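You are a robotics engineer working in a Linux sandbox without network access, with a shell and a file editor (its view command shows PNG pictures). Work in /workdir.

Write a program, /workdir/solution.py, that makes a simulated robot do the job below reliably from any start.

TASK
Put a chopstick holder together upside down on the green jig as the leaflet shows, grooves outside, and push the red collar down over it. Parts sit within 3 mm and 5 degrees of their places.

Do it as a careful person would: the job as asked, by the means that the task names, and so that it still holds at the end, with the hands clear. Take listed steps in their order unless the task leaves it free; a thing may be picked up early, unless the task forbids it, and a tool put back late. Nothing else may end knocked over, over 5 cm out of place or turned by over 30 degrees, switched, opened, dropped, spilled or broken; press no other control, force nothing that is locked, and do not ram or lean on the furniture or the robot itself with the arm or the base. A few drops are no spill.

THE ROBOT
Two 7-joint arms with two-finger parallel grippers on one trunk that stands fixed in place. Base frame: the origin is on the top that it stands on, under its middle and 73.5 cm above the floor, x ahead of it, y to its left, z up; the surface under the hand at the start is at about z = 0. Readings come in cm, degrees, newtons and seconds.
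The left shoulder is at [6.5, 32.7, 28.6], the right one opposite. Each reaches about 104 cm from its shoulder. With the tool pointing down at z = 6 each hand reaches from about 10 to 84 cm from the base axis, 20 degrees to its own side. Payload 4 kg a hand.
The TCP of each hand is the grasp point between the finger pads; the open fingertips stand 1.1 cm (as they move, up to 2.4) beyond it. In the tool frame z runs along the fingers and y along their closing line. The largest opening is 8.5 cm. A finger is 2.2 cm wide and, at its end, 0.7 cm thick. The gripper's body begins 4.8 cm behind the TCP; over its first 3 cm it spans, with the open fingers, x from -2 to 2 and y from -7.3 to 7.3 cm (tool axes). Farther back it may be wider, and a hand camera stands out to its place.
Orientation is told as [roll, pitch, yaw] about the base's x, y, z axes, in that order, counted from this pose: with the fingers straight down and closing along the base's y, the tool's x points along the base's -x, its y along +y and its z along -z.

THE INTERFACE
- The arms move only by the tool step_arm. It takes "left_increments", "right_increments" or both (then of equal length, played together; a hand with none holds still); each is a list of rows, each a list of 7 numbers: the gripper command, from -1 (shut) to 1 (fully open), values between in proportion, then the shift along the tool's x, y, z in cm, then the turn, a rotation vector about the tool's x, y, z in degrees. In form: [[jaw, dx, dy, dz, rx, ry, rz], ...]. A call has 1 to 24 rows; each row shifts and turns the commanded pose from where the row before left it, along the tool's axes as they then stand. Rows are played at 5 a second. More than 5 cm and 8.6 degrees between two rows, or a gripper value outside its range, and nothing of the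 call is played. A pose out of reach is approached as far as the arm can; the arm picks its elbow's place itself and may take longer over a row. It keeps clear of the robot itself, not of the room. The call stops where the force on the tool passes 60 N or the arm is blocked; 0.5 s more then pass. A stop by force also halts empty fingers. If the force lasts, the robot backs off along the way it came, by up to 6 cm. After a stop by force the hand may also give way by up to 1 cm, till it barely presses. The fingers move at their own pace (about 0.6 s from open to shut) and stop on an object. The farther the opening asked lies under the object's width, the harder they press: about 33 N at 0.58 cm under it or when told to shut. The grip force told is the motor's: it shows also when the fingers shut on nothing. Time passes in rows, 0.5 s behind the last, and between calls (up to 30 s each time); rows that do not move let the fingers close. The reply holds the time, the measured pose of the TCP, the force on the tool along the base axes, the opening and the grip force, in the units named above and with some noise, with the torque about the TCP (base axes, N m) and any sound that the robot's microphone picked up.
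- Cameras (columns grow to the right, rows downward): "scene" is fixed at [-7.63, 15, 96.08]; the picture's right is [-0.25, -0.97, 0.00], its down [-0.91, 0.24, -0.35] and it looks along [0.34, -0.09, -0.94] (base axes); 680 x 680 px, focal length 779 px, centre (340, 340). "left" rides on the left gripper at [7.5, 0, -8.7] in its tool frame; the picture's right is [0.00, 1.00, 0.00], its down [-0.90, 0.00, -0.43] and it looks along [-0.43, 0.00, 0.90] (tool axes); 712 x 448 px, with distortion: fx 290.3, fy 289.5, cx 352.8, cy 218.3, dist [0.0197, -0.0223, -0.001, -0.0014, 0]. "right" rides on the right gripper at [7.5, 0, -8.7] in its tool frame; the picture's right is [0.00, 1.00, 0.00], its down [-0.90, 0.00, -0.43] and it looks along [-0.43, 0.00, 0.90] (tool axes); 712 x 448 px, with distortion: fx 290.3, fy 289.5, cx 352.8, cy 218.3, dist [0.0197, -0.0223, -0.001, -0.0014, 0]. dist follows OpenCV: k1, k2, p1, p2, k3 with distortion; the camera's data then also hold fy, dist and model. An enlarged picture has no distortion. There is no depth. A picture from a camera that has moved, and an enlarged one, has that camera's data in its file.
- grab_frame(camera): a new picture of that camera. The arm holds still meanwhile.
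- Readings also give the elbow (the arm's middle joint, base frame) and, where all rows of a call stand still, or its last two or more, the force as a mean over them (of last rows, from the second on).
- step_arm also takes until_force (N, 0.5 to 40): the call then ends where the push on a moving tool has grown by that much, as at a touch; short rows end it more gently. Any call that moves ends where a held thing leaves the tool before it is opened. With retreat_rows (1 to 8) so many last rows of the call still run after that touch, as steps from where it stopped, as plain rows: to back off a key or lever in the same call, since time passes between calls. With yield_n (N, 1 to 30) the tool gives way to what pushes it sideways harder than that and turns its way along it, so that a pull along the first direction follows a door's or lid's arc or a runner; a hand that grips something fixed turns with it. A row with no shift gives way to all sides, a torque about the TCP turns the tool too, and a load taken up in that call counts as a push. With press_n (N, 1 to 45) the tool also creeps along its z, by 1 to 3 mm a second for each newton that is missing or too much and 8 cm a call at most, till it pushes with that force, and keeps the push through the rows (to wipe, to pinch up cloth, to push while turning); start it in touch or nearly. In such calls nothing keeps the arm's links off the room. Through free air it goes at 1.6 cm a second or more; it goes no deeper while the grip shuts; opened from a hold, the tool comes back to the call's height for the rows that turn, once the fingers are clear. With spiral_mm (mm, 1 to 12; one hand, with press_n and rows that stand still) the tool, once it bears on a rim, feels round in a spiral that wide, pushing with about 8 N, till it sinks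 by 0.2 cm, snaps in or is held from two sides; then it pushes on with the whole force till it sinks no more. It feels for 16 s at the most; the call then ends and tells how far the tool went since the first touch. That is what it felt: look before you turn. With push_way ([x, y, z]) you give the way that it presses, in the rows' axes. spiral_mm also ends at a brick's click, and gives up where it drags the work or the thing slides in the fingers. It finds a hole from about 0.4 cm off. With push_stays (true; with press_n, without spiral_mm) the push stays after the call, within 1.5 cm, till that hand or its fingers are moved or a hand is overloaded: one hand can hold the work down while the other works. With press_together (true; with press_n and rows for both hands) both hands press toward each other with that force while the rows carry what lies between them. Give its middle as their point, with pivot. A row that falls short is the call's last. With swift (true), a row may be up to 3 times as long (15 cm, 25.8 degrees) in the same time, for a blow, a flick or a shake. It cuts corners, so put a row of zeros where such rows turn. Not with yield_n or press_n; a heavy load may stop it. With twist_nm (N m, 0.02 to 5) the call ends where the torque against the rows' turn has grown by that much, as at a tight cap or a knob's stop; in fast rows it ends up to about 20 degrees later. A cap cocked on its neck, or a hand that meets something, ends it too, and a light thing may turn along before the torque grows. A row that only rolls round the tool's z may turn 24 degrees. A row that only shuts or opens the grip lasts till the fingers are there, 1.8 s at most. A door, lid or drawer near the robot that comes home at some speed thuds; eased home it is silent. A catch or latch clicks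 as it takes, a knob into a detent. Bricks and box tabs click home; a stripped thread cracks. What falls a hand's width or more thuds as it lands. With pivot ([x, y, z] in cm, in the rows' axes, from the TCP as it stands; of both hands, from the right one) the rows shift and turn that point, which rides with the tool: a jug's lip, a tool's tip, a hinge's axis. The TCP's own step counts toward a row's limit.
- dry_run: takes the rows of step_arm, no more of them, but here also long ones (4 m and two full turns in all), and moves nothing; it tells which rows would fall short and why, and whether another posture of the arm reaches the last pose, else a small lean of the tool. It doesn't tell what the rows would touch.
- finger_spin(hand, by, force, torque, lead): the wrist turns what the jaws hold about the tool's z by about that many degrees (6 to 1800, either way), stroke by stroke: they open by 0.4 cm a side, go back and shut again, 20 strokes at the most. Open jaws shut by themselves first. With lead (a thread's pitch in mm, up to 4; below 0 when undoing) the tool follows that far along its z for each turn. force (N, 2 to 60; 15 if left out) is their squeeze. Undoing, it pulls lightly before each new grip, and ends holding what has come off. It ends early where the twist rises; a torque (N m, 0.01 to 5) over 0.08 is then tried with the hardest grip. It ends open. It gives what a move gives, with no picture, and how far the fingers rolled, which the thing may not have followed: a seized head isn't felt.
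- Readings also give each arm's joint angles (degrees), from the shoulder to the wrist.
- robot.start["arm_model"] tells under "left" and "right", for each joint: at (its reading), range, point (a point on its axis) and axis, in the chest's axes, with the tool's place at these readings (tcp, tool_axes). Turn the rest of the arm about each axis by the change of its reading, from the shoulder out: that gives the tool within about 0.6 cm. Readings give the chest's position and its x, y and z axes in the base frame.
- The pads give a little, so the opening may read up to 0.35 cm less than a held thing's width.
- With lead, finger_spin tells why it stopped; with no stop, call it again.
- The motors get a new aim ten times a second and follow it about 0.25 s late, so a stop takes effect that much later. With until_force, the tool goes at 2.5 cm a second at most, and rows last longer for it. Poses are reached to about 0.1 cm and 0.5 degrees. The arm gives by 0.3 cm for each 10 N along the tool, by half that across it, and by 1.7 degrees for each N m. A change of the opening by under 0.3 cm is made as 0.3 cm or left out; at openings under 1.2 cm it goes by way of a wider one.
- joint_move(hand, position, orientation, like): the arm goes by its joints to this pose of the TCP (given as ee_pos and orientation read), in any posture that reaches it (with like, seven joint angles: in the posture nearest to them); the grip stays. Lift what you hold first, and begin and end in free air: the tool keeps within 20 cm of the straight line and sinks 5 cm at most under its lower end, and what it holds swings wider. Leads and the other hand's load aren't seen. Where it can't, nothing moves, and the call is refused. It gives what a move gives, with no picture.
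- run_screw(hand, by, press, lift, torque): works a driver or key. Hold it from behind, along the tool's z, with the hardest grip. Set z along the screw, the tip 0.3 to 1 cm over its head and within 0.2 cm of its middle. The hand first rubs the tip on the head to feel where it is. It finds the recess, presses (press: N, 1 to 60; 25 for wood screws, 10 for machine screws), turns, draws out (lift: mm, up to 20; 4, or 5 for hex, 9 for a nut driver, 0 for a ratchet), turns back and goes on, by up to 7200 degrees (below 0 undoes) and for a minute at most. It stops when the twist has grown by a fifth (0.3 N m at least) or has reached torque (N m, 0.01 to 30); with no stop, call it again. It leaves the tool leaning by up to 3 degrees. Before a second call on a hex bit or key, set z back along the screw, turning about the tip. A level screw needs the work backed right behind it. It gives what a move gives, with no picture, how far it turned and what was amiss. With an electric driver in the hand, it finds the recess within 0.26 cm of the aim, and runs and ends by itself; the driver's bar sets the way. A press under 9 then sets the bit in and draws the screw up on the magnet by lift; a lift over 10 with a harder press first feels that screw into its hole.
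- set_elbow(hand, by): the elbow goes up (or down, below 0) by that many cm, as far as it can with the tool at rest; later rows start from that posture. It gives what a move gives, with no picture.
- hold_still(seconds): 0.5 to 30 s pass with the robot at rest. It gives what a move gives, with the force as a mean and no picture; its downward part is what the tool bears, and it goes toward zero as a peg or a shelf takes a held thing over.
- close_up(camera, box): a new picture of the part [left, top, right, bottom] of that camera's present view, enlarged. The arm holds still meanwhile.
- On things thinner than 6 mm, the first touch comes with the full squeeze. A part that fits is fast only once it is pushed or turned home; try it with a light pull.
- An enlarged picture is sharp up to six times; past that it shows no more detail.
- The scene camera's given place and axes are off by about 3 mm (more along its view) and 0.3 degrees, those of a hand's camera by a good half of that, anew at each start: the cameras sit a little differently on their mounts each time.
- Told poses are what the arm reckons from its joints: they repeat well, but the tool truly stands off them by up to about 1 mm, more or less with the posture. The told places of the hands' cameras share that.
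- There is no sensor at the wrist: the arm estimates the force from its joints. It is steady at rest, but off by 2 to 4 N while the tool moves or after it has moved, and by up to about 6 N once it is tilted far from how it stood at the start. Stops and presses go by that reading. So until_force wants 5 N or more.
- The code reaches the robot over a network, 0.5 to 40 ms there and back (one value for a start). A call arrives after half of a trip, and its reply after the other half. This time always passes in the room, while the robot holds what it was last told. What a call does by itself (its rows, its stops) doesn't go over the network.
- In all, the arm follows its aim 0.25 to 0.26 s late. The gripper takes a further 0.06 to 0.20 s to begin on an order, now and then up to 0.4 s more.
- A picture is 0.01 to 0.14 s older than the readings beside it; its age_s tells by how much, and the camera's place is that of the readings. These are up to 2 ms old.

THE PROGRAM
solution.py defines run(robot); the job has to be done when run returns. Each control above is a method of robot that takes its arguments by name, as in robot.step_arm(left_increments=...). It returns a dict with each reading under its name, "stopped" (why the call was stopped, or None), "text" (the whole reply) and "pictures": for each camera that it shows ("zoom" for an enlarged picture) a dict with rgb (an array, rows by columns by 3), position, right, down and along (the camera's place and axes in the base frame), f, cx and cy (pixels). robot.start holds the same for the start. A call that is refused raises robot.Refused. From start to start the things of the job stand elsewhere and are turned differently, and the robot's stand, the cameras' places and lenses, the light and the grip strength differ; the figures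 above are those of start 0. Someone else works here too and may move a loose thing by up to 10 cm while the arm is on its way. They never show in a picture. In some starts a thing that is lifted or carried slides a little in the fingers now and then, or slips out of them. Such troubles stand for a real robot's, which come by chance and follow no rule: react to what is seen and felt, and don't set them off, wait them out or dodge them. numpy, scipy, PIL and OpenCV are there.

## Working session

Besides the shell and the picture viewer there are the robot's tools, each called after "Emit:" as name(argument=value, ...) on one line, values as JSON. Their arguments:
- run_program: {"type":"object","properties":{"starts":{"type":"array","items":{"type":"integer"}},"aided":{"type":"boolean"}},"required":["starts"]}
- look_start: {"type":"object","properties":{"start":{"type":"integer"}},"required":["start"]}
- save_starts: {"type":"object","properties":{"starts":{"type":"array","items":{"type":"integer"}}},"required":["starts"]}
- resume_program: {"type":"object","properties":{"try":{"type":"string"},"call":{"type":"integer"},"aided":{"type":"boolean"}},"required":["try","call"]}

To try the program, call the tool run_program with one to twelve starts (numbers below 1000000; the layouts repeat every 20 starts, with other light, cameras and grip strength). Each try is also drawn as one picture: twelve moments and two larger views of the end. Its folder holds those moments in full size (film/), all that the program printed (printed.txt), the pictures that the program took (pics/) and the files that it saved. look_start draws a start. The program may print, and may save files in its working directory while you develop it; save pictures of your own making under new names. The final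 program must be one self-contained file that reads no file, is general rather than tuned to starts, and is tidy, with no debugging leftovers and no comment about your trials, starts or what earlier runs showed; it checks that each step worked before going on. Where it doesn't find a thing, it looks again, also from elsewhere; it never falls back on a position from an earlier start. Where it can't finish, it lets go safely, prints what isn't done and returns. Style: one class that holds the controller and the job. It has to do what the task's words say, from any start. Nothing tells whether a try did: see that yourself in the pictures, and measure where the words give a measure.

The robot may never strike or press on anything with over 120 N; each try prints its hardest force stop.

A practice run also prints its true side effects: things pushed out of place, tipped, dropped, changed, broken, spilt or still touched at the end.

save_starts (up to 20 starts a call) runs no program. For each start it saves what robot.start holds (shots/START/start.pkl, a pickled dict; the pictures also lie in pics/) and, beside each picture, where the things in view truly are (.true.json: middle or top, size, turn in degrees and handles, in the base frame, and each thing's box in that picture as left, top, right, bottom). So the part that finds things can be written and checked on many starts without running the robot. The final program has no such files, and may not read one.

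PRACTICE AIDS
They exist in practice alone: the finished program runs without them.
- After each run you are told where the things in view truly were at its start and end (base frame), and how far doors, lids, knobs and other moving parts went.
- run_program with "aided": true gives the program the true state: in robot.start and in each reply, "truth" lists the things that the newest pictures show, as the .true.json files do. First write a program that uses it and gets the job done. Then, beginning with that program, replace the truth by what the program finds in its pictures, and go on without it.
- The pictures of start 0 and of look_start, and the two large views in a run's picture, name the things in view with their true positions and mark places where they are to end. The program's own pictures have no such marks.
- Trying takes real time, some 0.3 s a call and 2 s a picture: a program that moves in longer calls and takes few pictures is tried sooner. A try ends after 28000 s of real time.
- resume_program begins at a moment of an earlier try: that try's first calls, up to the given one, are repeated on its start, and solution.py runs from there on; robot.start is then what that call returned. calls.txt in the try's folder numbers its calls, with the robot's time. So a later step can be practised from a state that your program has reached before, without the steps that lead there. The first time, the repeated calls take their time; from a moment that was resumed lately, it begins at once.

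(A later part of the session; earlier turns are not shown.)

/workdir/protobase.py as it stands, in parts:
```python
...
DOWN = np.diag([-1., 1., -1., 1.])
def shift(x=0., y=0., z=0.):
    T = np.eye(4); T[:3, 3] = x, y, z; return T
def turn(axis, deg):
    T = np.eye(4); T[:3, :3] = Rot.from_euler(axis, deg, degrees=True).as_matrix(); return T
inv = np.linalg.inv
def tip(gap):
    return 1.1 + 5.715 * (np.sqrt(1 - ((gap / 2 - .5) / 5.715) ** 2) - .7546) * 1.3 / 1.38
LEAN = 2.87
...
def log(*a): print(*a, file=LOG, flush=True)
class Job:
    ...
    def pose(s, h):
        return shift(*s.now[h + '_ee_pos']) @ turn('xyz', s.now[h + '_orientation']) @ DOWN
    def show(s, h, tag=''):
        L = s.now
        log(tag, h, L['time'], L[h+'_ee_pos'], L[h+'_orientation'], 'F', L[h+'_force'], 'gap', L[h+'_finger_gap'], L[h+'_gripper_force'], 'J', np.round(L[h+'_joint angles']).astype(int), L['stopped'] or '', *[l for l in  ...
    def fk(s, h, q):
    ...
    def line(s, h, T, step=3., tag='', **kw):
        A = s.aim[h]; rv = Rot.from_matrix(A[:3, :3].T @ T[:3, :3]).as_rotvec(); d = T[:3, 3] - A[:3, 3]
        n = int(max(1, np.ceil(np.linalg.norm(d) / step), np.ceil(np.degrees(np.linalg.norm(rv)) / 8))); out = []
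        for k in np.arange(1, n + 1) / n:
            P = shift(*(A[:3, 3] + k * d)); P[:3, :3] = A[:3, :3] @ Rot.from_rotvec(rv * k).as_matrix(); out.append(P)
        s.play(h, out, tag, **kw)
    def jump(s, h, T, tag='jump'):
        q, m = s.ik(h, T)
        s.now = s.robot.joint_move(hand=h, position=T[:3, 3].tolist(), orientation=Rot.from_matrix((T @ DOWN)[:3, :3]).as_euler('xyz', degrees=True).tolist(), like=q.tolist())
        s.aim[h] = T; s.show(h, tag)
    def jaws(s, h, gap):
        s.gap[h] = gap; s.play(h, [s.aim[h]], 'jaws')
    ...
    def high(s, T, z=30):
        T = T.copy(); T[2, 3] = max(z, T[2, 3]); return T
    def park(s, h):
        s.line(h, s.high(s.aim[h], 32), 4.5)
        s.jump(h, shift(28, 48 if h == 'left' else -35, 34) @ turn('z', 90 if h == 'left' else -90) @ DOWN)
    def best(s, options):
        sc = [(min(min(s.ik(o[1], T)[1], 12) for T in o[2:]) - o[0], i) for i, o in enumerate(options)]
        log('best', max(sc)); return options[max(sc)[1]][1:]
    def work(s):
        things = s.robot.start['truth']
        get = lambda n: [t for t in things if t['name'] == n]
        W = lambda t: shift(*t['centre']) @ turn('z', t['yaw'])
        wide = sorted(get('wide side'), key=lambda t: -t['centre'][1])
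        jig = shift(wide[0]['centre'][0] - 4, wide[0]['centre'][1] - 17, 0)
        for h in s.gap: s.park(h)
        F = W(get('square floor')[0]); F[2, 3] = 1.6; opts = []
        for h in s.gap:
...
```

```bash
cd /workdir; cat $(ls -d runs/* | tail -1)/log.txt | cut -c1-150 | grep -v '^jump\|^best' | sed 's/ J \[[^]]*\]//; s/stopped in.*/STOP/'
```

```text
['stopped', 'text', 'time', 'left_ee_pos', 'left_orientation', 'left_force', 'left_moment', 'left_finger_gap', 'left_gripper_force', 'left_joint angle
   TRUE start wide side [38.2, 1.0, 7.7] 90.0 0 [1.8, 13.6]
   TRUE start narrow side [35.0, 4.2, 7.7] 180.0 0 [1.8, 13.6]
   TRUE start wide side [31.8, 1.1, 7.7] -90.0 1 [1.8, 13.6]
   TRUE start narrow side [35.0, -2.2, 7.7] 0.0 0 [1.8, 13.6]
   TRUE start square floor [35.0, 1.0, 11.9] -1.0 0 [11.7, 12.2]
   TRUE start red collar [34.9, 0.9, 15.1] 90.0 0 [14.3, 15.9]
   TRUE start leaflet [60.5, 3.7, 13.3] -79.0 0 [0.0, 26.5]
[[ 0.    1.    0.   35.  ]
 [ 1.   -0.    0.   -5.43]
 [ 0.    0.   -1.   16.79]
 [ 0.    0.    0.    1.  ]] [[ 0.   1.   0.  35. ]
 [ 1.  -0.   0.  -5.4]
 [ 0.   0.  -1.  16.8]
 [ 0.   0.   0.   1. ]]
 left 210.8 [35.47, -4.85, 17.97] [0.0, 0.0, -90.1] F [-1.0, -0.1, -2.4] gap 2.21 28.9 
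 left 211.9 [35.92, -4.44, 18.87] [-8.5, -8.4, -89.3] F [-0.6, 0.8, 0.0] gap 2.21 28.9 
 left 213.4 [35.94, -4.45, 17.37] [-8.4, -8.4, -89.2] F [-0.1, -0.1, 0.4] gap 2.21 28.8 
   TRUE (0.5, 0.35, 12) wide side [38.2, 1.0, 7.7] 90.0 0 [1.8, 13.6]
   TRUE (0.5, 0.35, 12) narrow side [35.0, 4.2, 7.7] 180.0 0 [1.8, 13.6]
   TRUE (0.5, 0.35, 12) wide side [31.8, 1.1, 7.7] -90.0 1 [1.8, 13.6]
   TRUE (0.5, 0.35, 12) narrow side [35.0, -2.2, 7.7] 0.0 0 [1.8, 13.6]
   TRUE (0.5, 0.35, 12) square floor [35.0, 1.0, 11.9] -1.0 0 [11.7, 12.2]
   TRUE (0.5, 0.35, 12) red collar [35.5, 1.6, 14.8] 91.0 12 [12.2, 17.4]
 left 214.7 [35.24, -5.16, 17.34] [-8.2, -8.3, -89.5] F [3.0, 2.6, -1.8] gap 2.21 28.7 
   TRUE (-0.25, 0.35, 12) wide side [37.9, 1.0, 7.7] 90.0 3 [1.8, 13.7]
   TRUE (-0.25, 0.35, 12) narrow side [35.0, 3.9, 7.7] 180.0 3 [1.8, 13.6]
   TRUE (-0.25, 0.35, 12) wide side [31.8, 1.1, 7.7] -90.0 1 [1.8, 13.6]
   TRUE (-0.25, 0.35, 12) narrow side [35.0, -2.2, 7.7] 0.0 0 [1.8, 13.6]
   TRUE (-0.25, 0.35, 12) square floor [35.0, 1.0, 12.0] 0.0 0 [11.7, 12.2]
   TRUE (-0.25, 0.35, 12) red collar [34.9, 0.9, 14.8] 90.0 12 [12.2, 17.3]
 left 215.8 [35.04, -5.47, 16.73] [-4.4, -4.4, -89.9] F [1.4, 0.6, -1.3] gap 2.21 28.6 
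   TRUE (-0.25, 0.1, 6) wide side [37.9, 1.0, 7.8] 90.0 4 [1.8, 13.7]
   TRUE (-0.25, 0.1, 6) narrow side [35.0, 3.9, 7.7] 180.0 3 [1.8, 13.6]
   TRUE (-0.25, 0.1, 6) wide side [31.8, 1.1, 7.7] -90.0 1 [1.8, 13.6]
   TRUE (-0.25, 0.1, 6) narrow side [35.0, -2.2, 7.7] 0.0 0 [1.8, 13.6]
   TRUE (-0.25, 0.1, 6) square floor [35.0, 1.0, 12.0] 0.0 0 [11.7, 12.2]
   TRUE (-0.25, 0.1, 6) red collar [34.8, 0.8, 14.6] 90.0 6 [12.8, 16.3]
 left 217.0 [34.79, -5.6, 15.9] [-0.1, -0.4, -89.9] F [0.8, -0.5, 0.0] gap 2.21 28.8 
   TRUE (-0.22, -0.25, 0) wide side [37.9, 1.0, 7.7] 90.0 3 [1.8, 13.6]
   TRUE (-0.22, -0.25, 0) narrow side [35.0, 3.9, 7.7] 180.0 3 [1.8, 13.6]
   TRUE (-0.22, -0.25, 0) wide side [31.8, 1.0, 7.7] -90.0 0 [1.8, 13.6]
   TRUE (-0.22, -0.25, 0) narrow side [35.0, -2.2, 7.7] 0.0 0 [1.8, 13.6]
   TRUE (-0.22, -0.25, 0) square floor [35.0, 1.0, 12.0] 0.0 0 [11.7, 12.2]
   TRUE (-0.22, -0.25, 0) red collar [34.7, 0.7, 14.2] 90.0 1 [13.3, 15.0]
 left 217.9 [35.02, -5.39, 15.45] [-0.1, -0.2, -89.9] F [-0.4, -1.4, -1.0] gap 2.21 28.7 
   TRUE (0, -0.7, 0) wide side [37.9, 1.0, 7.7] 90.0 3 [1.8, 13.6]
   TRUE (0, -0.7, 0) narrow side [35.0, 3.9, 7.7] 180.0 3 [1.8, 13.6]
   TRUE (0, -0.7, 0) wide side [32.0, 1.0, 7.7] -90.0 2 [1.8, 13.6]
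   TRUE (0, -0.7, 0) narrow side [35.0, -2.0, 7.7] 0.0 2 [1.8, 13.6]
   TRUE (0, -0.7, 0) square floor [35.0, 1.0, 12.0] 0.0 0 [11.7, 12.2]
   TRUE (0, -0.7, 0) red collar [34.9, 1.0, 13.7] 90.0 0 [12.9, 14.6]
 left 220.8 [35.06, -5.37, 12.08] [0.1, 0.2, -90.1] F [1.9, -0.9, 2.8] gap 2.21 29.3 
   TRUE down wide side [37.9, 1.0, 7.7] 90.0 3 [1.8, 13.6]
   TRUE down narrow side [35.0, 3.9, 7.7] 180.0 3 [1.8, 13.6]
   TRUE down wide side [32.1, 1.0, 7.7] -90.0 3 [1.8, 13.6]
   TRUE down narrow side [35.0, -1.9, 7.7] 0.0 3 [1.8, 13.6]
   TRUE down square floor [35.0, 1.0, 12.0] 0.0 0 [11.7, 12.2]
   TRUE down red collar [35.0, 1.0, 10.4] 90.0 0 [9.6, 11.2]
jaws left 221.8 [35.04, -5.34, 11.96] [-0.1, -0.3, -90.1] F [0.3, -0.8, -0.6] gap 3.99 0.0 
 left 223.2 [35.0, -5.34, 21.92] [0.0, -0.4, -90.1] F [0.7, -1.5, -2.1] gap 3.99 0.0 
   TRUE rel red collar [35.0, 1.0, 10.4] 90.0 0 [9.6, 11.2]
jaws left 229.7 [35.06, 0.97, 21.97] [0.0, -0.2, 179.8] F [0.4, -0.2, -0.6] gap 7.0 0.1 
 left 230.8 [35.0, 1.03, 14.66] [0.0, -0.3, 179.8] F [0.0, 0.8, 0.4] gap 7.0 0.1 
 left 233.9 [35.03, 0.94, 12.76] [0.1, -0.2, 179.8] F [-0.6, 0.6, 1.2] gap 7.0 0.2 STOP
   TRUE touch red collar [35.0, 1.0, 10.3] 90.0 0 [9.5, 11.2]
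 left 236.8 [35.03, 0.95, 12.69] [0.2, 0.0, 179.8] F [-1.1, 0.7, 9.6] gap 7.13 2.7 
   TRUE 10 red collar [35.0, 1.0, 10.3] 90.0 0 [9.5, 11.1]
 left 240.6 [35.06, 0.83, 12.43] [0.4, 0.1, 179.8] F [-2.6, 1.3, 22.8] gap 7.19 11.4 
   TRUE 20 red collar [35.0, 1.0, 10.1] 90.0 0 [9.3, 10.9]
 left 244.0 [35.07, 0.72, 12.22] [0.0, 0.5, 179.8] F [-2.4, 2.9, 28.5] gap 7.36 13.1 
   TRUE 30 red collar [35.0, 1.0, 10.0] 90.0 0 [9.1, 10.8]
 left 247.7 [35.09, 0.71, 11.94] [0.0, 0.4, 179.8] F [-5.2, 5.0, 39.0] gap 7.66 19.4 
   TRUE 40 red collar [35.0, 1.0, 9.8] 90.0 0 [9.0, 10.7]
 left 248.4 [34.97, 0.98, 13.08] [-0.1, 0.0, 179.8] F [0.6, 0.2, -1.8] gap 6.83 0.0 STOP
jaws left 249.3 [34.97, 0.98, 13.05] [-0.1, 0.0, 179.8] F [0.6, 0.3, -1.9] gap 8.51 0.1 
   TRUE end wide side [37.9, 1.0, 7.7] 90.0 3 [1.8, 13.6]
   TRUE end narrow side [35.0, 3.9, 7.7] 180.0 3 [1.8, 13.6]
   TRUE end wide side [32.1, 1.0, 7.7] -90.0 3 [1.8, 13.6]
   TRUE end narrow side [35.0, -1.9, 7.7] 0.0 3 [1.8, 13.6]
   TRUE end square floor [35.0, 1.0, 12.0] 0.0 0 [11.7, 12.2]
   TRUE end red collar [35.0, 1.0, 9.8] 90.0 0 [9.0, 10.7]
   TRUE end leaflet [60.5, 3.7, 13.3] -79.0 0 [0.0, 26.5]
 left 251.6 [17.97, 0.97, 22.04] [0.0, 0.2, 179.8] F [0.7, -0.2, -0.9] gap 8.51 0.0 
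jaws left 252.3 [18.02, 0.99, 21.98] [-0.1, 0.0, 179.9] F [0.2, -0.1, -0.9] gap 8.51 0.1 
 left 254.2 [17.99, 0.97, 3.12] [-0.2, -0.1, 179.8] F [0.9, -0.7, 0.1] gap 8.51 0.0 
 left 259.6 [18.01, 0.96, 1.08] [0.0, 0.0, 179.8] F [-0.5, -0.4, 0.6] gap 8.51 0.1 STOP
 left 260.3 [18.04, 1.1, 3.21] [0.0, 0.0, -179.7] F [-0.5, -0.8, -2.1] gap 8.51 0.1 
8.5 1.100079988871229
jaws left 261.4 [18.02, 1.07, 3.22] [0.0, 0.0, -179.7] F [-0.5, -0.8, -2.3] gap 7.03 0.1 
 left 262.1 [18.02, 1.07, 3.22] [0.0, 0.0, -179.7] F [-0.4, -0.7, -2.1] gap 7.03 0.1 
 left 266.3 [18.02, 1.02, 1.62] [0.0, 0.0, -179.7] F [0.3, 0.6, 0.6] gap 7.03 0.0 STOP
 left 267.1 [18.0, 1.03, 3.28] [0.0, 0.0, 179.8] F [-0.4, -0.6, -3.0] gap 7.03 0.0 
7 1.6197565065505954
jaws left 268.2 [17.99, 1.02, 3.17] [0.0, 0.0, 179.8] F [0.3, -0.5, -2.3] gap 4.85 0.1 
 left 268.9 [18.0, 1.02, 3.17] [0.0, 0.0, 179.8] F [0.4, -0.5, -2.2] gap 4.85 0.0 
 left 272.1 [17.99, 0.99, 2.12] [0.0, 0.0, 179.8] F [0.6, -0.2, 0.1] gap 4.85 0.2 STOP
 left 272.8 [18.01, 1.06, 3.22] [0.1, 0.1, -179.7] F [0.0, 0.3, -1.8] gap 4.85 0.0 
4.8 2.1149230287861966
jaws left 273.9 [18.0, 1.05, 3.22] [0.1, 0.1, -179.7] F [0.2, -0.1, -1.8] gap 2.24 0.0 
 left 274.6 [18.0, 1.05, 3.22] [0.1, 0.1, -179.7] F [0.3, 0.1, -1.9] gap 2.24 0.1 
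 left 277.2 [18.03, 1.03, 2.41] [0.1, 0.1, -179.7] F [0.0, 0.2, 0.4] gap 2.24 0.0 STOP
 left 278.0 [17.97, 0.97, 3.21] [0.1, 0.1, 179.8] F [0.7, 0.3, -2.4] gap 2.24 0.0 
2.2 2.3914064970090188
jaws left 278.9 [17.97, 0.98, 3.2] [0.1, 0.1, 179.8] F [0.6, 0.5, -2.5] gap 0.69 0.1 
 left 279.6 [17.97, 0.98, 3.2] [0.1, 0.1, 179.8] F [0.5, 0.2, -2.4] gap 0.69 0.0 
 left 282.1 [17.98, 0.98, 2.43] [0.1, 0.1, 179.8] F [0.2, -1.2, 1.5] gap 0.69 0.1 STOP
 left 283.0 [17.99, 0.99, 3.14] [-0.2, -0.2, -179.8] F [0.3, 0.7, -1.2] gap 0.69 0.1 
0.6 2.41786121370306
```

View /workdir/runs/007_start7/film.png

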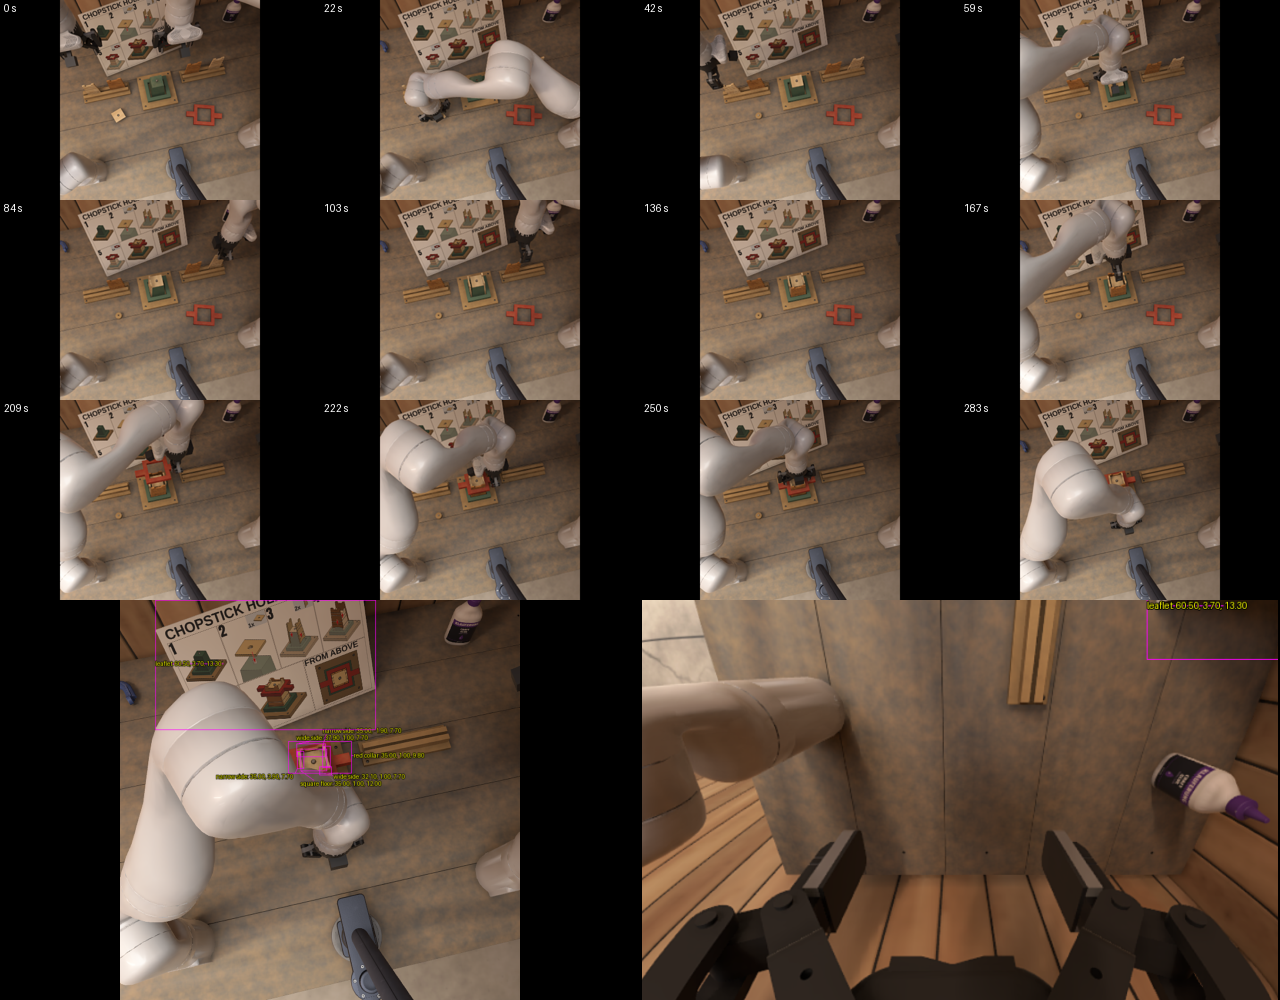

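```bash
cd /workdir; python3 -c "
from PIL import Image
i=Image.open('runs/004_start10/l_done.png').crop((200,0,712,449)).resize((1536,1347),Image.LANCZOS).transpose(Image.ROTATE_180).save('v/a.png')"
```

```text
(no output)
```

View /workdir/v/a.png

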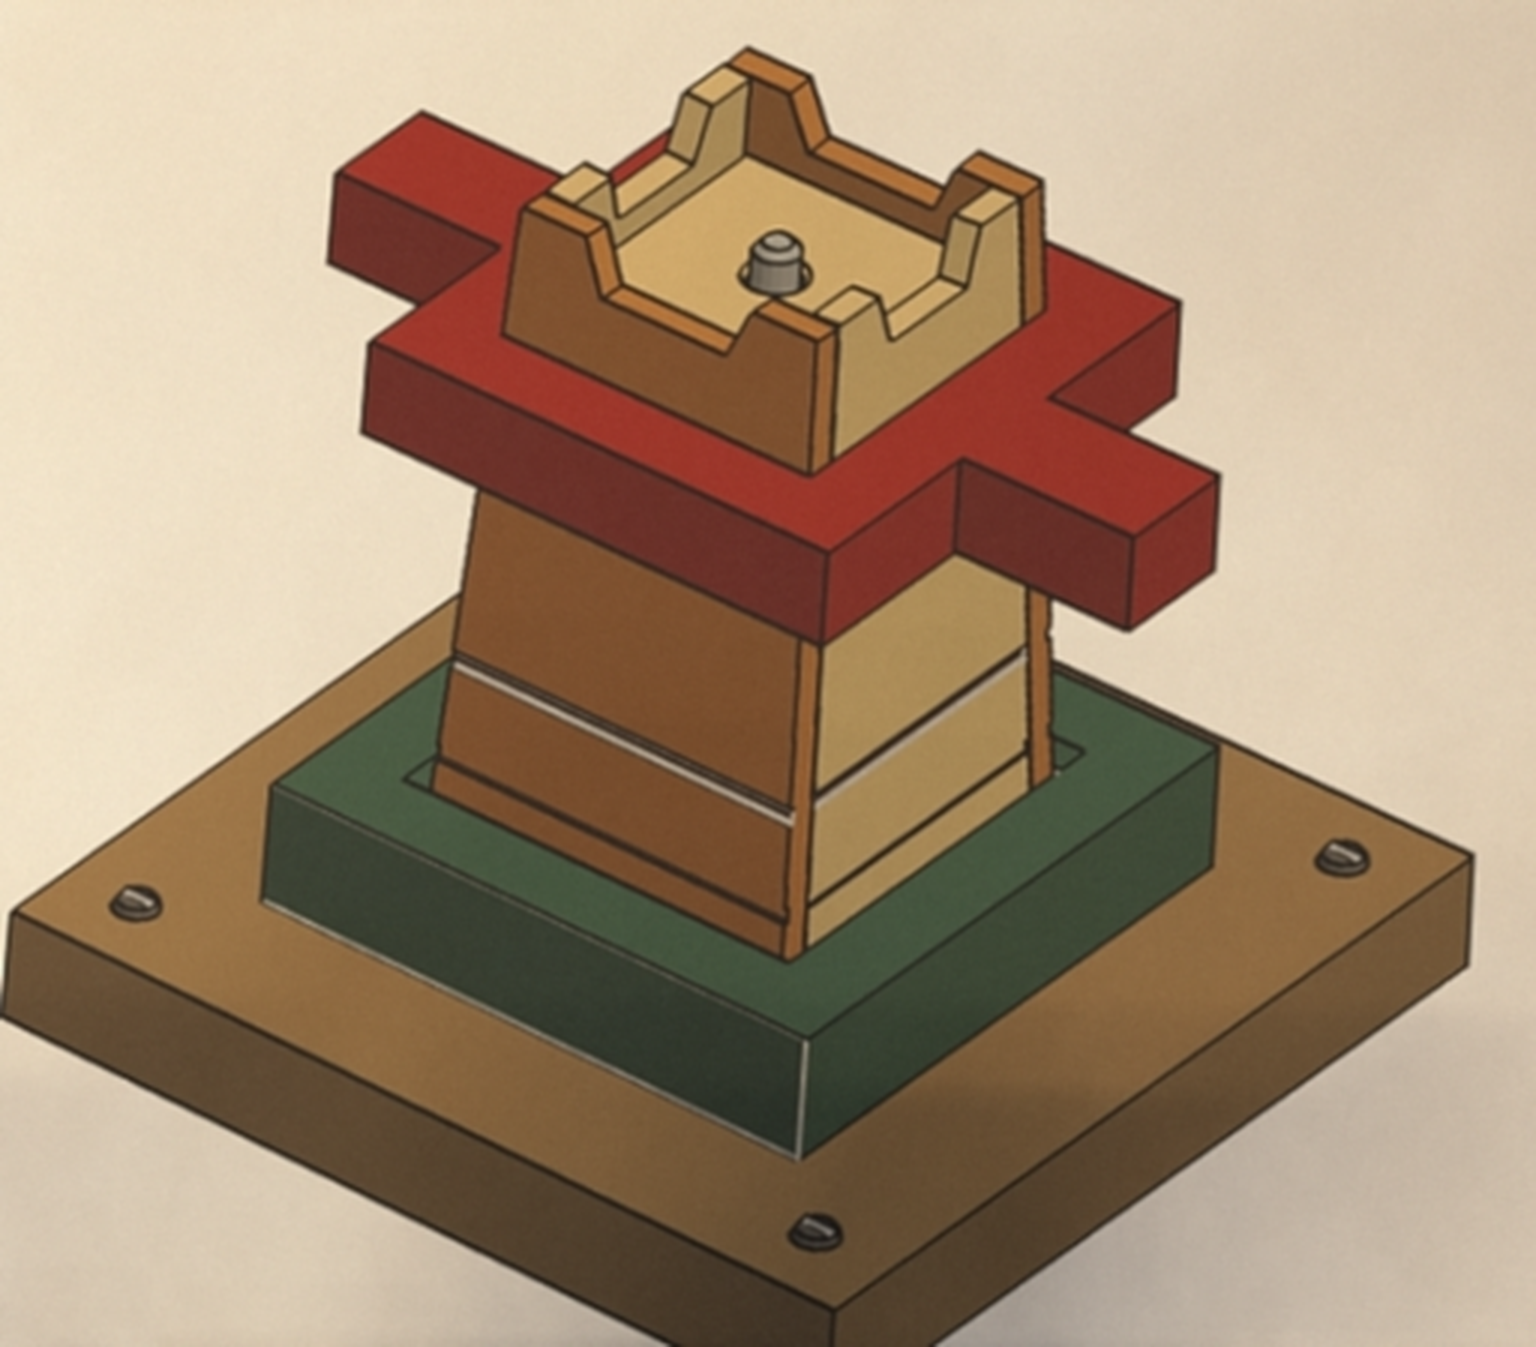

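```bash
cd /workdir; cat > leaf.py <<'EOF'
import numpy as np
from scipy.optimize import least_squares
fix=[((8,8,1.8),(835,1308)),((-8,8,1.8),(13,912)),((8,-8,1.8),(1473,855)),((-8,8,0),(3,1015)),((8,-8,0),(1469,966)),
((5.18,5.18,3.8),(806,1038)),((-5.18,5.18,3.8),(272,786)),((5.18,-5.18,3.8),(1218,745)),((5.18,5.18,1.8),(799,1158)),((-5.18,5.18,1.8),(262,901)),((5.18,-5.18,1.8),(1213,866)),
((2.92,2.93,13.6),(818,341)),((-2.92,2.93,13.6),(523,208)),((2.92,-2.93,13.6),(1043,179)),((-2.92,-2.93,13.6),(747,47))]
col=[((4.48,4.48,.8),(829,552)),((-4.48,4.48,.8),(371,343)),((4.48,-4.48,.8),(1181,301)),((4.48,4.48,-.8),(823,646)),((-4.48,4.48,-.8),(362,433)),((4.48,-4.48,-.8),(1176,396)),
((7.78,1.1,.8),(1133,536)),((7.78,-1.1,.8),(1219,474)),((-7.78,1.1,.8),(337,173)),((-7.78,-1.1,.8),(421,112)),((7.78,1.1,-.8),(1128,630)),((7.78,-1.1,-.8),(1213,570)),((-7.78,1.1,-.8),(328,263)),((3.03,3.03,.8),(811,476)),((-3.03,3.03,.8),(503,333))]
def res(x):
    M=np.r_[x[:11],1].reshape(3,4)
    P=np.array([(*p,1) for p,_ in fix]+[(p[0],p[1],p[2]+x[11],1) for p,_ in col]);q=P@M.T
    return (q[:,:2]/q[:,2:]-np.array([u for _,u in fix+col])).ravel()
r=least_squares(res,[50,-40,0,740,24,28,-58,1000,0,0,0,10.5],x_scale='jac');print(r.x[11],np.abs(r.fun).max(),r.fun.std())
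EOF
python3 leaf.py
```

```text
10.577811105849914 3.0078368173462877 1.1853820574745908
```

```bash
cd /workdir
python3 - <<'EOF'
src=open('protobase.py').read()
src=src[:src.index('    def work(s):')]
src=src.replace("        L = s.now\n","        L = s.now; s.track(h)\n")
src+='''
    held = None
    def track(s, h):
        if not s.held: return
        T = [t for t in s.now['truth'] if t['name'] == s.held]
        P = s.pose(h)
        if not T: return
        t = min(T, key=lambda t: np.linalg.norm(t['centre'] - (P @ s.rel)[:3]))
        rel = inv(P) @ [*t['centre'], 1]
        if np.linalg.norm(rel - s.rel) > .17: log('   SLID', s.held, s.now['time'], (rel - s.rel)[:3], t['centre'], t['yaw'], t['tilt'], s.now[h + '_orientation'], s.now[h + '_finger_gap']); s.rel = rel
    def hold(s, h, name, c):
        s.held = name; s.rel = inv(s.pose(h)) @ [*c, 1]
    def truth(s, tag, name=None, near=None):
        T = [t for t in s.now['truth'] if name is None or t['name'] == name]
        if near is not None: T = sorted(T, key=lambda t: np.linalg.norm(np.array(t['centre'][:2]) - near[:2]))[:1]
        for t in T: log('   TRUE', tag, t['name'], t['centre'], t['yaw'], t['tilt'], t['foot_top_z'])
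        return T
    def work(s):
        things = s.robot.start['truth']
        get = lambda n: [t for t in things if t['name'] == n]
        W = lambda t: shift(*t['centre']) @ turn('z', t['yaw'])
        wide = sorted(get('wide side'), key=lambda t: -t['centre'][1])
        jig = shift(wide[0]['centre'][0] - 4, wide[0]['centre'][1] - 17, 0)
        for h in s.gap: s.park(h)
        F = W(get('square floor')[0]); F[2, 3] = 1.6; opts = []
        for h in s.gap:
            for k in range(4):
                for lean in (0, -8, 8, -16, 16):
                    G = shift(z=-.7) @ turn('y', lean) @ shift(z=tip(4.8)) @ DOWN
                    for j in range(4):
                        opts.append((abs(lean), h, F @ turn('z', 90 * k) @ G, jig @ shift(z=12.45) @ turn('z', 90 * j) @ G))
        h, A, B = s.best(opts)
        s.jump(h, s.high(A, 24)); s.jaws(h, 6.2); s.line(h, shift(z=3) @ A); s.line(h, A, 1); s.jaws(h, 0); s.hold(h, 'square floor', s.truth('gripped', 'square floor')[0]['centre'])
        s.line(h, shift(z=2) @ A, 1); s.line(h, s.high(A, 22)); s.jump(h, s.high(B, 22)); s.line(h, shift(z=1.) @ B, 2); s.truth('hover', 'square floor')
        s.line(h, shift(z=.05) @ B, .3, until_force=6); s.held = None; s.jaws(h, 5.6); s.line(h, shift(z=6) @ B); s.truth('placed', 'square floor')
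        s.park(h); cur = None
        for n, (name, h, dy, phi) in enumerate([('narrow side', 'left', 27.5, 90), ('narrow side', 'right', -27.5, -90), ('wide side', 'right', -17, 180), ('wide side', 'left', 17, 0)]):
            if cur and cur != h: s.park(cur)
            cur = h
            S = jig @ shift(4, dy, 1.2) @ turn('z', 180); seat = jig @ turn('z', phi) @ shift(3.22, 0, 1.8) @ turn('y', -LEAN)
            depth = 2.4; drop = depth - 1.3
            Gs = [shift(z=11.8 - depth + 2.4) @ turn('z', a) @ DOWN for a in (90, -90)]
            h, A, B = s.best([(0, h, S @ G, seat @ G) for G in Gs]); G = inv(S) @ A
            s.jump(h, s.high(A, 24)); s.jaws(h, 2.5); s.line(h, A, 2); s.jaws(h, 0); s.hold(h, name, s.truth('gripped', name, S[:3, 3])[0]['centre'])
            s.line(h, shift(z=3) @ A, 1); s.line(h, shift(z=14) @ A)
            s.jump(h, s.high(seat @ shift(2, 0, 0) @ G, A[2, 3] + 14)); s.line(h, seat @ shift(2, 0, 3.5) @ G)
            s.truth('hover', name, (seat @ [2, 0, 0, 1]))
            s.line(h, seat @ shift(0, 0, 3) @ turn('y', 1.5) @ G, .7)
            s.line(h, seat @ shift(0, 0, 1.4) @ turn('y', 1.5) @ G, .4, until_force=6)
            s.line(h, seat @ shift(0, 0, drop) @ G, .3); s.truth('seated', name, seat[:3, 3]); s.held = None
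            s.jaws(h, 1.3); s.truth('released', name, seat[:3, 3]); s.line(h, seat @ shift(-.35 - .15, 0, drop) @ G, .15); s.truth('nudged', name, seat[:3, 3])
            s.line(h, seat @ shift(-.1, 0, drop) @ G, .15); s.line(h, shift(z=6) @ s.aim[h], 2); s.truth('left', name, seat[:3, 3])
            s.line(h, s.high(s.aim[h], 24))
        s.park(cur); s.truth('all')
        if not s.truth('c', 'red collar'): return
        C = W(s.truth('c', 'red collar')[0]); C[2, 3] = 0; opts = []
        for h in s.gap:
            for k in range(2):
                for j in range(2):
                    G = shift(6.4, 0, 2.55) @ DOWN
                    opts.append((0, h, C @ turn('z', 180 * k) @ G, jig @ shift(z=10) @ turn('z', 90 + 180 * j) @ G))
        h, A, B = s.best(opts); G = inv(jig @ shift(z=10)) @ B
        s.jump(h, s.high(A, 24)); s.jaws(h, 4.5); s.line(h, shift(z=3) @ A); s.line(h, A, 1); s.jaws(h, 0); s.hold(h, 'red collar', s.truth('gripped', 'red collar')[0]['centre'])
        s.line(h, shift(z=2) @ A, 1); s.line(h, s.high(A, 24)); s.jump(h, s.high(B, 24))
        P = lambda o, c, a: jig @ shift(o, o, 13.6 + c) @ about([-1, 1, 0], a) @ G
        s.line(h, P(.5, 1.8, 0)); s.truth('hover', 'red collar'); s.line(h, P(.5, 1.8, 12))
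        for o, c, a in ((.5, .35, 12), (-.25, .35, 12), (-.25, .1, 6), (-.22, -.25, 0), (0, -.7, 0)):
            s.line(h, P(o, c, a), .3, until_force=15)
        s.line(h, P(0, -4.1, 0), .3, until_force=6); s.held = None
        s.jaws(h, 4); s.line(h, s.high(s.aim[h], 22)); s.truth('end')
def about(axis, deg):
    T = np.eye(4); T[:3,:3] = Rot.from_rotvec(np.array(axis)/np.linalg.norm(axis)*deg, degrees=True).as_matrix(); return T
def run(robot):
    try: Job(robot).work()
    except Exception as e: log('   TRUE EXC', repr(e)[:300])
'''
open('solution.py','w').write(src); open('proto2.py','w').write(src)
EOF
```

```text
(no output)
```

Emit:
run_program(starts=[0,1,2,3,4,5,7,12], aided=true)

```text
start 0: the program ran to its end; ended at 223 s after 106 calls; force stops 0; side effects: none; picture: runs/008_start0/film.png
truly, at the start (base frame, cm): wide side middle [34.0, 18.0, 7.1], turned -90.0 degrees; narrow side middle [34.0, 28.5, 7.1], turned -90.0 degrees; wide side middle [34.0, -16.0, 7.1], turned -90.0 degrees; narrow side middle [34.0, -26.5, 7.1], turned -90.0 degrees; square floor middle [22.0, 20.0, 1.9], turned -70.0 degrees; red collar middle [6.5, -13.1, 0.8], turned 19.0 degrees; leaflet middle [50.4, -6.7, 13.3], turned -93.0 degrees; g clamp middle [59.0, 48.0, 1.3], turned -70.0 degrees
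truly, at the end (base frame, cm): wide side middle [32.9, 1.0, 7.7], turned 89.0 degrees; narrow side middle [30.0, 3.9, 7.7], turned -180.0 degrees; wide side middle [27.1, 1.1, 7.7], turned -89.0 degrees; narrow side middle [30.0, -1.9, 7.7], turned 0.0 degrees; square floor middle [30.0, 1.0, 12.0], turned 0.0 degrees; red collar middle [30.0, -0.7, 11.3], turned 91.0 degrees; leaflet middle [50.4, -6.7, 13.3], turned -93.0 degrees; glue bottle middle [60.0, -43.0, 8.8], turned -105.0 degrees

start 1: the program ran to its end; ended at 220 s after 106 calls; force stops 0; side effects: none; picture: runs/008_start1/film.png
truly, at the start (base frame, cm): wide side middle [39.0, 13.0, 7.1], turned -90.0 degrees; narrow side middle [39.0, 23.5, 7.1], turned -90.0 degrees; wide side middle [39.0, -21.0, 7.1], turned -90.0 degrees; narrow side middle [39.0, -31.5, 7.1], turned -90.0 degrees; square floor middle [27.0, 15.0, 1.9], turned -70.0 degrees; red collar middle [16.6, -14.1, 0.8], turned -38.0 degrees; leaflet middle [59.0, -11.7, 13.3], turned -86.0 degrees; g clamp middle [64.0, 43.0, 1.3], turned -70.0 degrees
truly, at the end (base frame, cm): wide side middle [37.9, -4.0, 7.7], turned 90.0 degrees; narrow side middle [35.0, -1.1, 7.7], turned 180.0 degrees; wide side middle [32.1, -4.0, 7.7], turned -90.0 degrees; narrow side middle [35.0, -6.9, 7.7], turned 0.0 degrees; square floor middle [35.0, -4.0, 12.0], turned 0.0 degrees; red collar middle [35.0, -4.0, 10.4], turned 90.0 degrees; leaflet middle [59.0, -11.7, 13.3], turned -86.0 degrees

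start 2: the program ran to its end; ended at 19 s after 4 calls; force stops 0; side effects: none; picture: runs/008_start2/film.png
truly, at the start (base frame, cm): wide side middle [34.0, 38.0, 7.1], turned -90.0 degrees; narrow side middle [34.0, 48.5, 7.1], turned -90.0 degrees; wide side middle [34.0, 4.0, 7.1], turned -90.0 degrees; narrow side middle [34.0, -6.5, 7.1], turned -90.0 degrees; square floor middle [22.0, 40.0, 1.9], turned -70.0 degrees; red collar middle [12.5, -0.8, 0.8], turned 103.0 degrees; leaflet middle [56.8, 27.9, 13.3], turned -95.0 degrees; glue bottle middle [60.0, -23.0, 8.8], turned -105.0 degrees; g clamp middle [59.0, 68.0, 1.3], turned -70.0 degrees
truly, at the end (base frame, cm): wide side middle [34.0, 38.0, 7.1], turned -90.0 degrees; narrow side middle [34.0, 48.5, 7.1], turned -90.0 degrees; wide side middle [34.0, 4.0, 7.1], turned -90.0 degrees; narrow side middle [34.0, -6.5, 7.1], turned -90.0 degrees; square floor middle [22.0, 40.0, 1.9], turned -70.0 degrees; red collar middle [12.5, -0.8, 0.8], turned 103.0 degrees; leaflet middle [56.8, 27.9, 13.3], turned -95.0 degrees; glue bottle middle [60.0, -23.0, 8.8], turned -105.0 degrees

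start 3: the program ran to its end; ended at 223 s after 106 calls; force stops 0; side effects: none; picture: runs/008_start3/film.png
truly, at the start (base frame, cm): wide side middle [34.0, 18.0, 7.1], turned -90.0 degrees; narrow side middle [34.0, 28.5, 7.1], turned -90.0 degrees; wide side middle [34.0, -16.0, 7.1], turned -90.0 degrees; narrow side middle [34.0, -26.5, 7.1], turned -90.0 degrees; square floor middle [22.0, 20.0, 1.9], turned -70.0 degrees; red collar middle [18.8, -16.9, 0.8], turned -16.0 degrees; leaflet middle [52.9, -10.3, 13.3], turned -89.0 degrees
truly, at the end (base frame, cm): wide side middle [32.9, 1.0, 7.7], turned 90.0 degrees; narrow side middle [30.0, 3.9, 7.7], turned 180.0 degrees; wide side middle [27.1, 1.0, 7.7], turned -90.0 degrees; narrow side middle [30.0, -1.9, 7.7], turned 0.0 degrees; square floor middle [30.0, 1.0, 12.0], turned 0.0 degrees; red collar middle [30.0, 1.0, 10.4], turned 90.0 degrees; leaflet middle [52.9, -10.3, 13.3], turned -89.0 degrees; glue bottle middle [60.0, -43.0, 8.8], turned -105.0 degrees

start 4: the program ran to its end; ended at 228 s after 106 calls; force stops 0; side effects: none; picture: runs/008_start4/film.png
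truly, at the start (base frame, cm): wide side middle [39.0, 28.0, 7.1], turned -90.0 degrees; narrow side middle [39.0, 38.5, 7.1], turned -90.0 degrees; wide side middle [39.0, -6.0, 7.1], turned -90.0 degrees; narrow side middle [39.0, -16.5, 7.1], turned -90.0 degrees; square floor middle [27.0, 30.0, 1.9], turned -70.0 degrees; red collar middle [25.0, -20.8, 0.8], turned -81.0 degrees; leaflet middle [61.3, 12.8, 13.3], turned -87.0 degrees
truly, at the end (base frame, cm): wide side middle [37.9, 11.0, 7.7], turned 90.0 degrees; narrow side middle [35.0, 13.9, 7.7], turned 180.0 degrees; wide side middle [32.1, 11.0, 7.7], turned -90.0 degrees; narrow side middle [35.0, 8.1, 7.7], turned 0.0 degrees; square floor middle [35.0, 11.0, 12.0], turned 0.0 degrees; red collar middle [35.0, 11.0, 10.4], turned 90.0 degrees; leaflet middle [61.3, 12.8, 13.3], turned -87.0 degrees

start 5: the program ran to its end; ended at 220 s after 106 calls; force stops 0; side effects: none; picture: runs/008_start5/film.png
truly, at the start (base frame, cm): wide side middle [34.0, 18.0, 7.1], turned -90.0 degrees; narrow side middle [34.0, 28.5, 7.1], turned -90.0 degrees; wide side middle [34.0, -16.0, 7.1], turned -90.0 degrees; narrow side middle [34.0, -26.5, 7.1], turned -90.0 degrees; square floor middle [22.0, 20.0, 1.9], turned -70.0 degrees; red collar middle [6.3, -17.4, 0.8], turned 107.0 degrees; leaflet middle [55.1, 4.7, 13.3], turned -105.0 degrees
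truly, at the end (base frame, cm): wide side middle [32.9, 1.0, 7.7], turned 90.0 degrees; narrow side middle [30.0, 3.9, 7.7], turned -180.0 degrees; wide side middle [27.1, 1.0, 7.7], turned -90.0 degrees; narrow side middle [30.0, -1.9, 7.7], turned 0.0 degrees; square floor middle [30.0, 1.0, 12.0], turned 0.0 degrees; red collar middle [30.0, 1.0, 10.1], turned -90.0 degrees; leaflet middle [55.1, 4.7, 13.3], turned -105.0 degrees; glue bottle middle [60.0, -43.0, 8.8], turned -105.0 degrees

start 7: the program ran to its end; ended at 222 s after 106 calls; force stops 0; side effects: none; picture: runs/008_start7/film.png
truly, at the start (base frame, cm): wide side middle [39.0, 18.0, 7.1], turned -90.0 degrees; narrow side middle [39.0, 28.5, 7.1], turned -90.0 degrees; wide side middle [39.0, -16.0, 7.1], turned -90.0 degrees; narrow side middle [39.0, -26.5, 7.1], turned -90.0 degrees; square floor middle [27.0, 20.0, 1.9], turned -70.0 degrees; red collar middle [19.2, -16.7, 0.8], turned 73.0 degrees; leaflet middle [60.5, 3.7, 13.3], turned -79.0 degrees
truly, at the end (base frame, cm): wide side middle [37.9, 1.5, 8.0], turned 90.0 degrees; narrow side middle [35.0, 3.9, 7.7], turned 180.0 degrees; wide side middle [32.0, 1.0, 7.7], turned -90.0 degrees; narrow side middle [35.0, -1.9, 7.7], turned 0.0 degrees; square floor middle [35.0, 1.0, 12.0], turned 0.0 degrees; red collar middle [18.4, -17.5, 0.8], turned 71.0 degrees; leaflet middle [60.5, 3.7, 13.3], turned -79.0 degrees

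start 12: the program ran to its end; ended at 222 s after 106 calls; force stops 0; side effects: none; picture: runs/008_start12/film.png
truly, at the start (base frame, cm): wide side middle [39.0, 23.0, 7.1], turned -90.0 degrees; narrow side middle [39.0, 33.5, 7.1], turned -90.0 degrees; wide side middle [39.0, -11.0, 7.1], turned -90.0 degrees; narrow side middle [39.0, -21.5, 7.1], turned -90.0 degrees; square floor middle [27.0, 25.0, 1.9], turned -70.0 degrees; red collar middle [21.8, -27.4, 0.8], turned -24.0 degrees; leaflet middle [55.4, 1.2, 13.3], turned -86.0 degrees
truly, at the end (base frame, cm): wide side middle [37.9, 6.0, 7.7], turned 90.0 degrees; narrow side middle [35.0, 8.9, 7.7], turned 180.0 degrees; wide side middle [32.1, 6.0, 7.7], turned -90.0 degrees; narrow side middle [35.0, 3.1, 7.7], turned 0.0 degrees; square floor middle [35.0, 6.0, 12.0], turned 0.0 degrees; red collar middle [35.0, 6.0, 10.4], turned 90.0 degrees; leaflet middle [55.4, 1.2, 13.3], turned -86.0 degrees
```

```bash
cd /workdir; for d in $(ls -d runs/* | tail -8); do echo $d; grep 'SLID\|EXC\|left the tool' $d/log.txt | cut -c1-170 | sed 's/ J \[[^]]*\]//; s/stopped in.*/STOP/'; grep 'TRUE all.*side' $d/log.txt | awk '{printf "%s ", $9}'; echo; done
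```

```text
runs/008_start0
   SLID narrow side 56.5 [-0.09  0.15 -0.01] [30.1, 5.9, 21.1] 180.0 3 [2.7, -0.1, 0.0] 0.55
   SLID wide side 161.1 [ 0.01  0.22 -0.02] [35.1, 1.0, 21.1] 90.0 3 [3.0, 0.1, -90.3] 0.55
   SLID red collar 213.8 [-0.06 -0.02 -0.16] [30.8, 1.6, 15.1] 91.0 10 [-8.3, -7.9, -89.4] 2.2
   SLID red collar 215.1 [-0.02  0.09 -0.25] [30.1, 0.9, 15.1] 90.0 9 [-8.3, -8.4, -89.6] 2.2
   SLID red collar 221.1 [-0.95 -0.08 -3.07] [30.1, -0.1, 15.4] 90.0 30 [-0.1, 0.3, -89.9] 2.2
6 3 3 3 
runs/008_start1
3 0 3 3 
runs/008_start12
3 0 0 0 
runs/008_start2
   TRUE EXC AttributeError("'NoneType' object has no attribute 'tolist'")

runs/008_start3
   SLID red collar 211.0 [-0.02 -0.18  0.01] [30.4, 1.5, 16.2] 90.0 0 [-0.1, 0.0, -90.1] 2.18
3 0 2 2 
runs/008_start4
3 3 3 0 
runs/008_start5
   SLID square floor 32.4 [ 0.01 -0.02  0.42] [30.0, 1.1, 20.5] 0.0 0 [0.1, -0.1, -90.0] 4.77
   SLID red collar 201.5 [-0.07 -0.03  0.59] [6.3, -17.4, 21.7] 107.0 5 [0.1, -0.3, 107.0] 2.19
   SLID red collar 212.4 [-0.07  0.02 -0.55] [30.7, 1.6, 15.1] -90.0 11 [-8.2, -7.9, -89.4] 2.19
   SLID red collar 213.7 [ 0.04  0.09 -0.43] [30.2, 1.0, 15.1] -90.0 9 [-8.1, -8.2, -89.7] 2.19
   SLID red collar 218.0 [-0.14 -0.09 -0.83] [29.9, 0.9, 15.1] -90.0 10 [0.0, 0.1, -89.8] 2.19
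7 3 6 3 
runs/008_start7
   SLID narrow side 52.5 [ 0.05 -0.03  0.64] [34.9, 5.9, 20.4] 180.0 3 [3.0, 0.0, -0.1] 0.56
   SLID wide side 112.8 [ 0.05 -0.01  0.64] [30.2, 0.9, 10.6] -90.0 3 [2.8, 0.1, 90.0] 0.56
   SLID wide side 163.5 [-0.05 -0.19  0.  ] [37.8, 1.0, 8.9] 90.0 3 [2.7, -0.2, -90.0] 0.56
   SLID red collar 206.0 [-0.89 -0.46 14.03] [18.4, -17.5, 0.8] 71.0 0 [0.1, -0.2, -106.9] 0.0
 left 206.0 [17.32, -22.85, 16.55] [0.1, -0.2, -106.9] F [0.4, 0.9, -1.2] gap 0.0 20.4 STOP
   SLID red collar 208.0 [-17.67 -15.99   7.55] [18.4, -17.5, 0.8] 71.0 0 [0.0, -0.1, -90.3] 0.0
   SLID red collar 209.2 [-0.39 -0.59 -6.15] [18.4, -17.5, 0.8] 71.0 0 [0.0, 0.0, -89.8] 0.0
   SLID red collar 210.1 [2.53 2.57 5.01] [18.4, -17.5, 0.8] 71.0 0 [-8.6, -8.3, -89.3] 0.0
   SLID red collar 211.6 [-0.22 -0.18 -1.44] [18.4, -17.5, 0.8] 71.0 0 [-8.7, -8.3, -89.3] 0.0
   SLID red collar 212.9 [ 0.74  0.65 -0.2 ] [18.4, -17.5, 0.8] 71.0 0 [-8.6, -8.3, -89.3] 0.0
   SLID red collar 214.1 [-1.15 -1.3  -2.47] [18.4, -17.5, 0.8] 71.0 0 [-4.1, -4.7, -89.8] 0.0
   SLID red collar 215.2 [-1.16 -1.05 -2.99] [18.4, -17.5, 0.8] 71.0 0 [0.1, 0.1, -89.9] 0.0
   SLID red collar 216.2 [-0.33 -0.18 -0.44] [18.4, -17.5, 0.8] 71.0 0 [0.1, 0.1, -90.0] 0.0
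   SLID red collar 219.1 [-0.02  0.05 -3.39] [18.4, -17.5, 0.8] 71.0 0 [0.1, 0.1, -90.0] 0.0
6 3 3 3 
```

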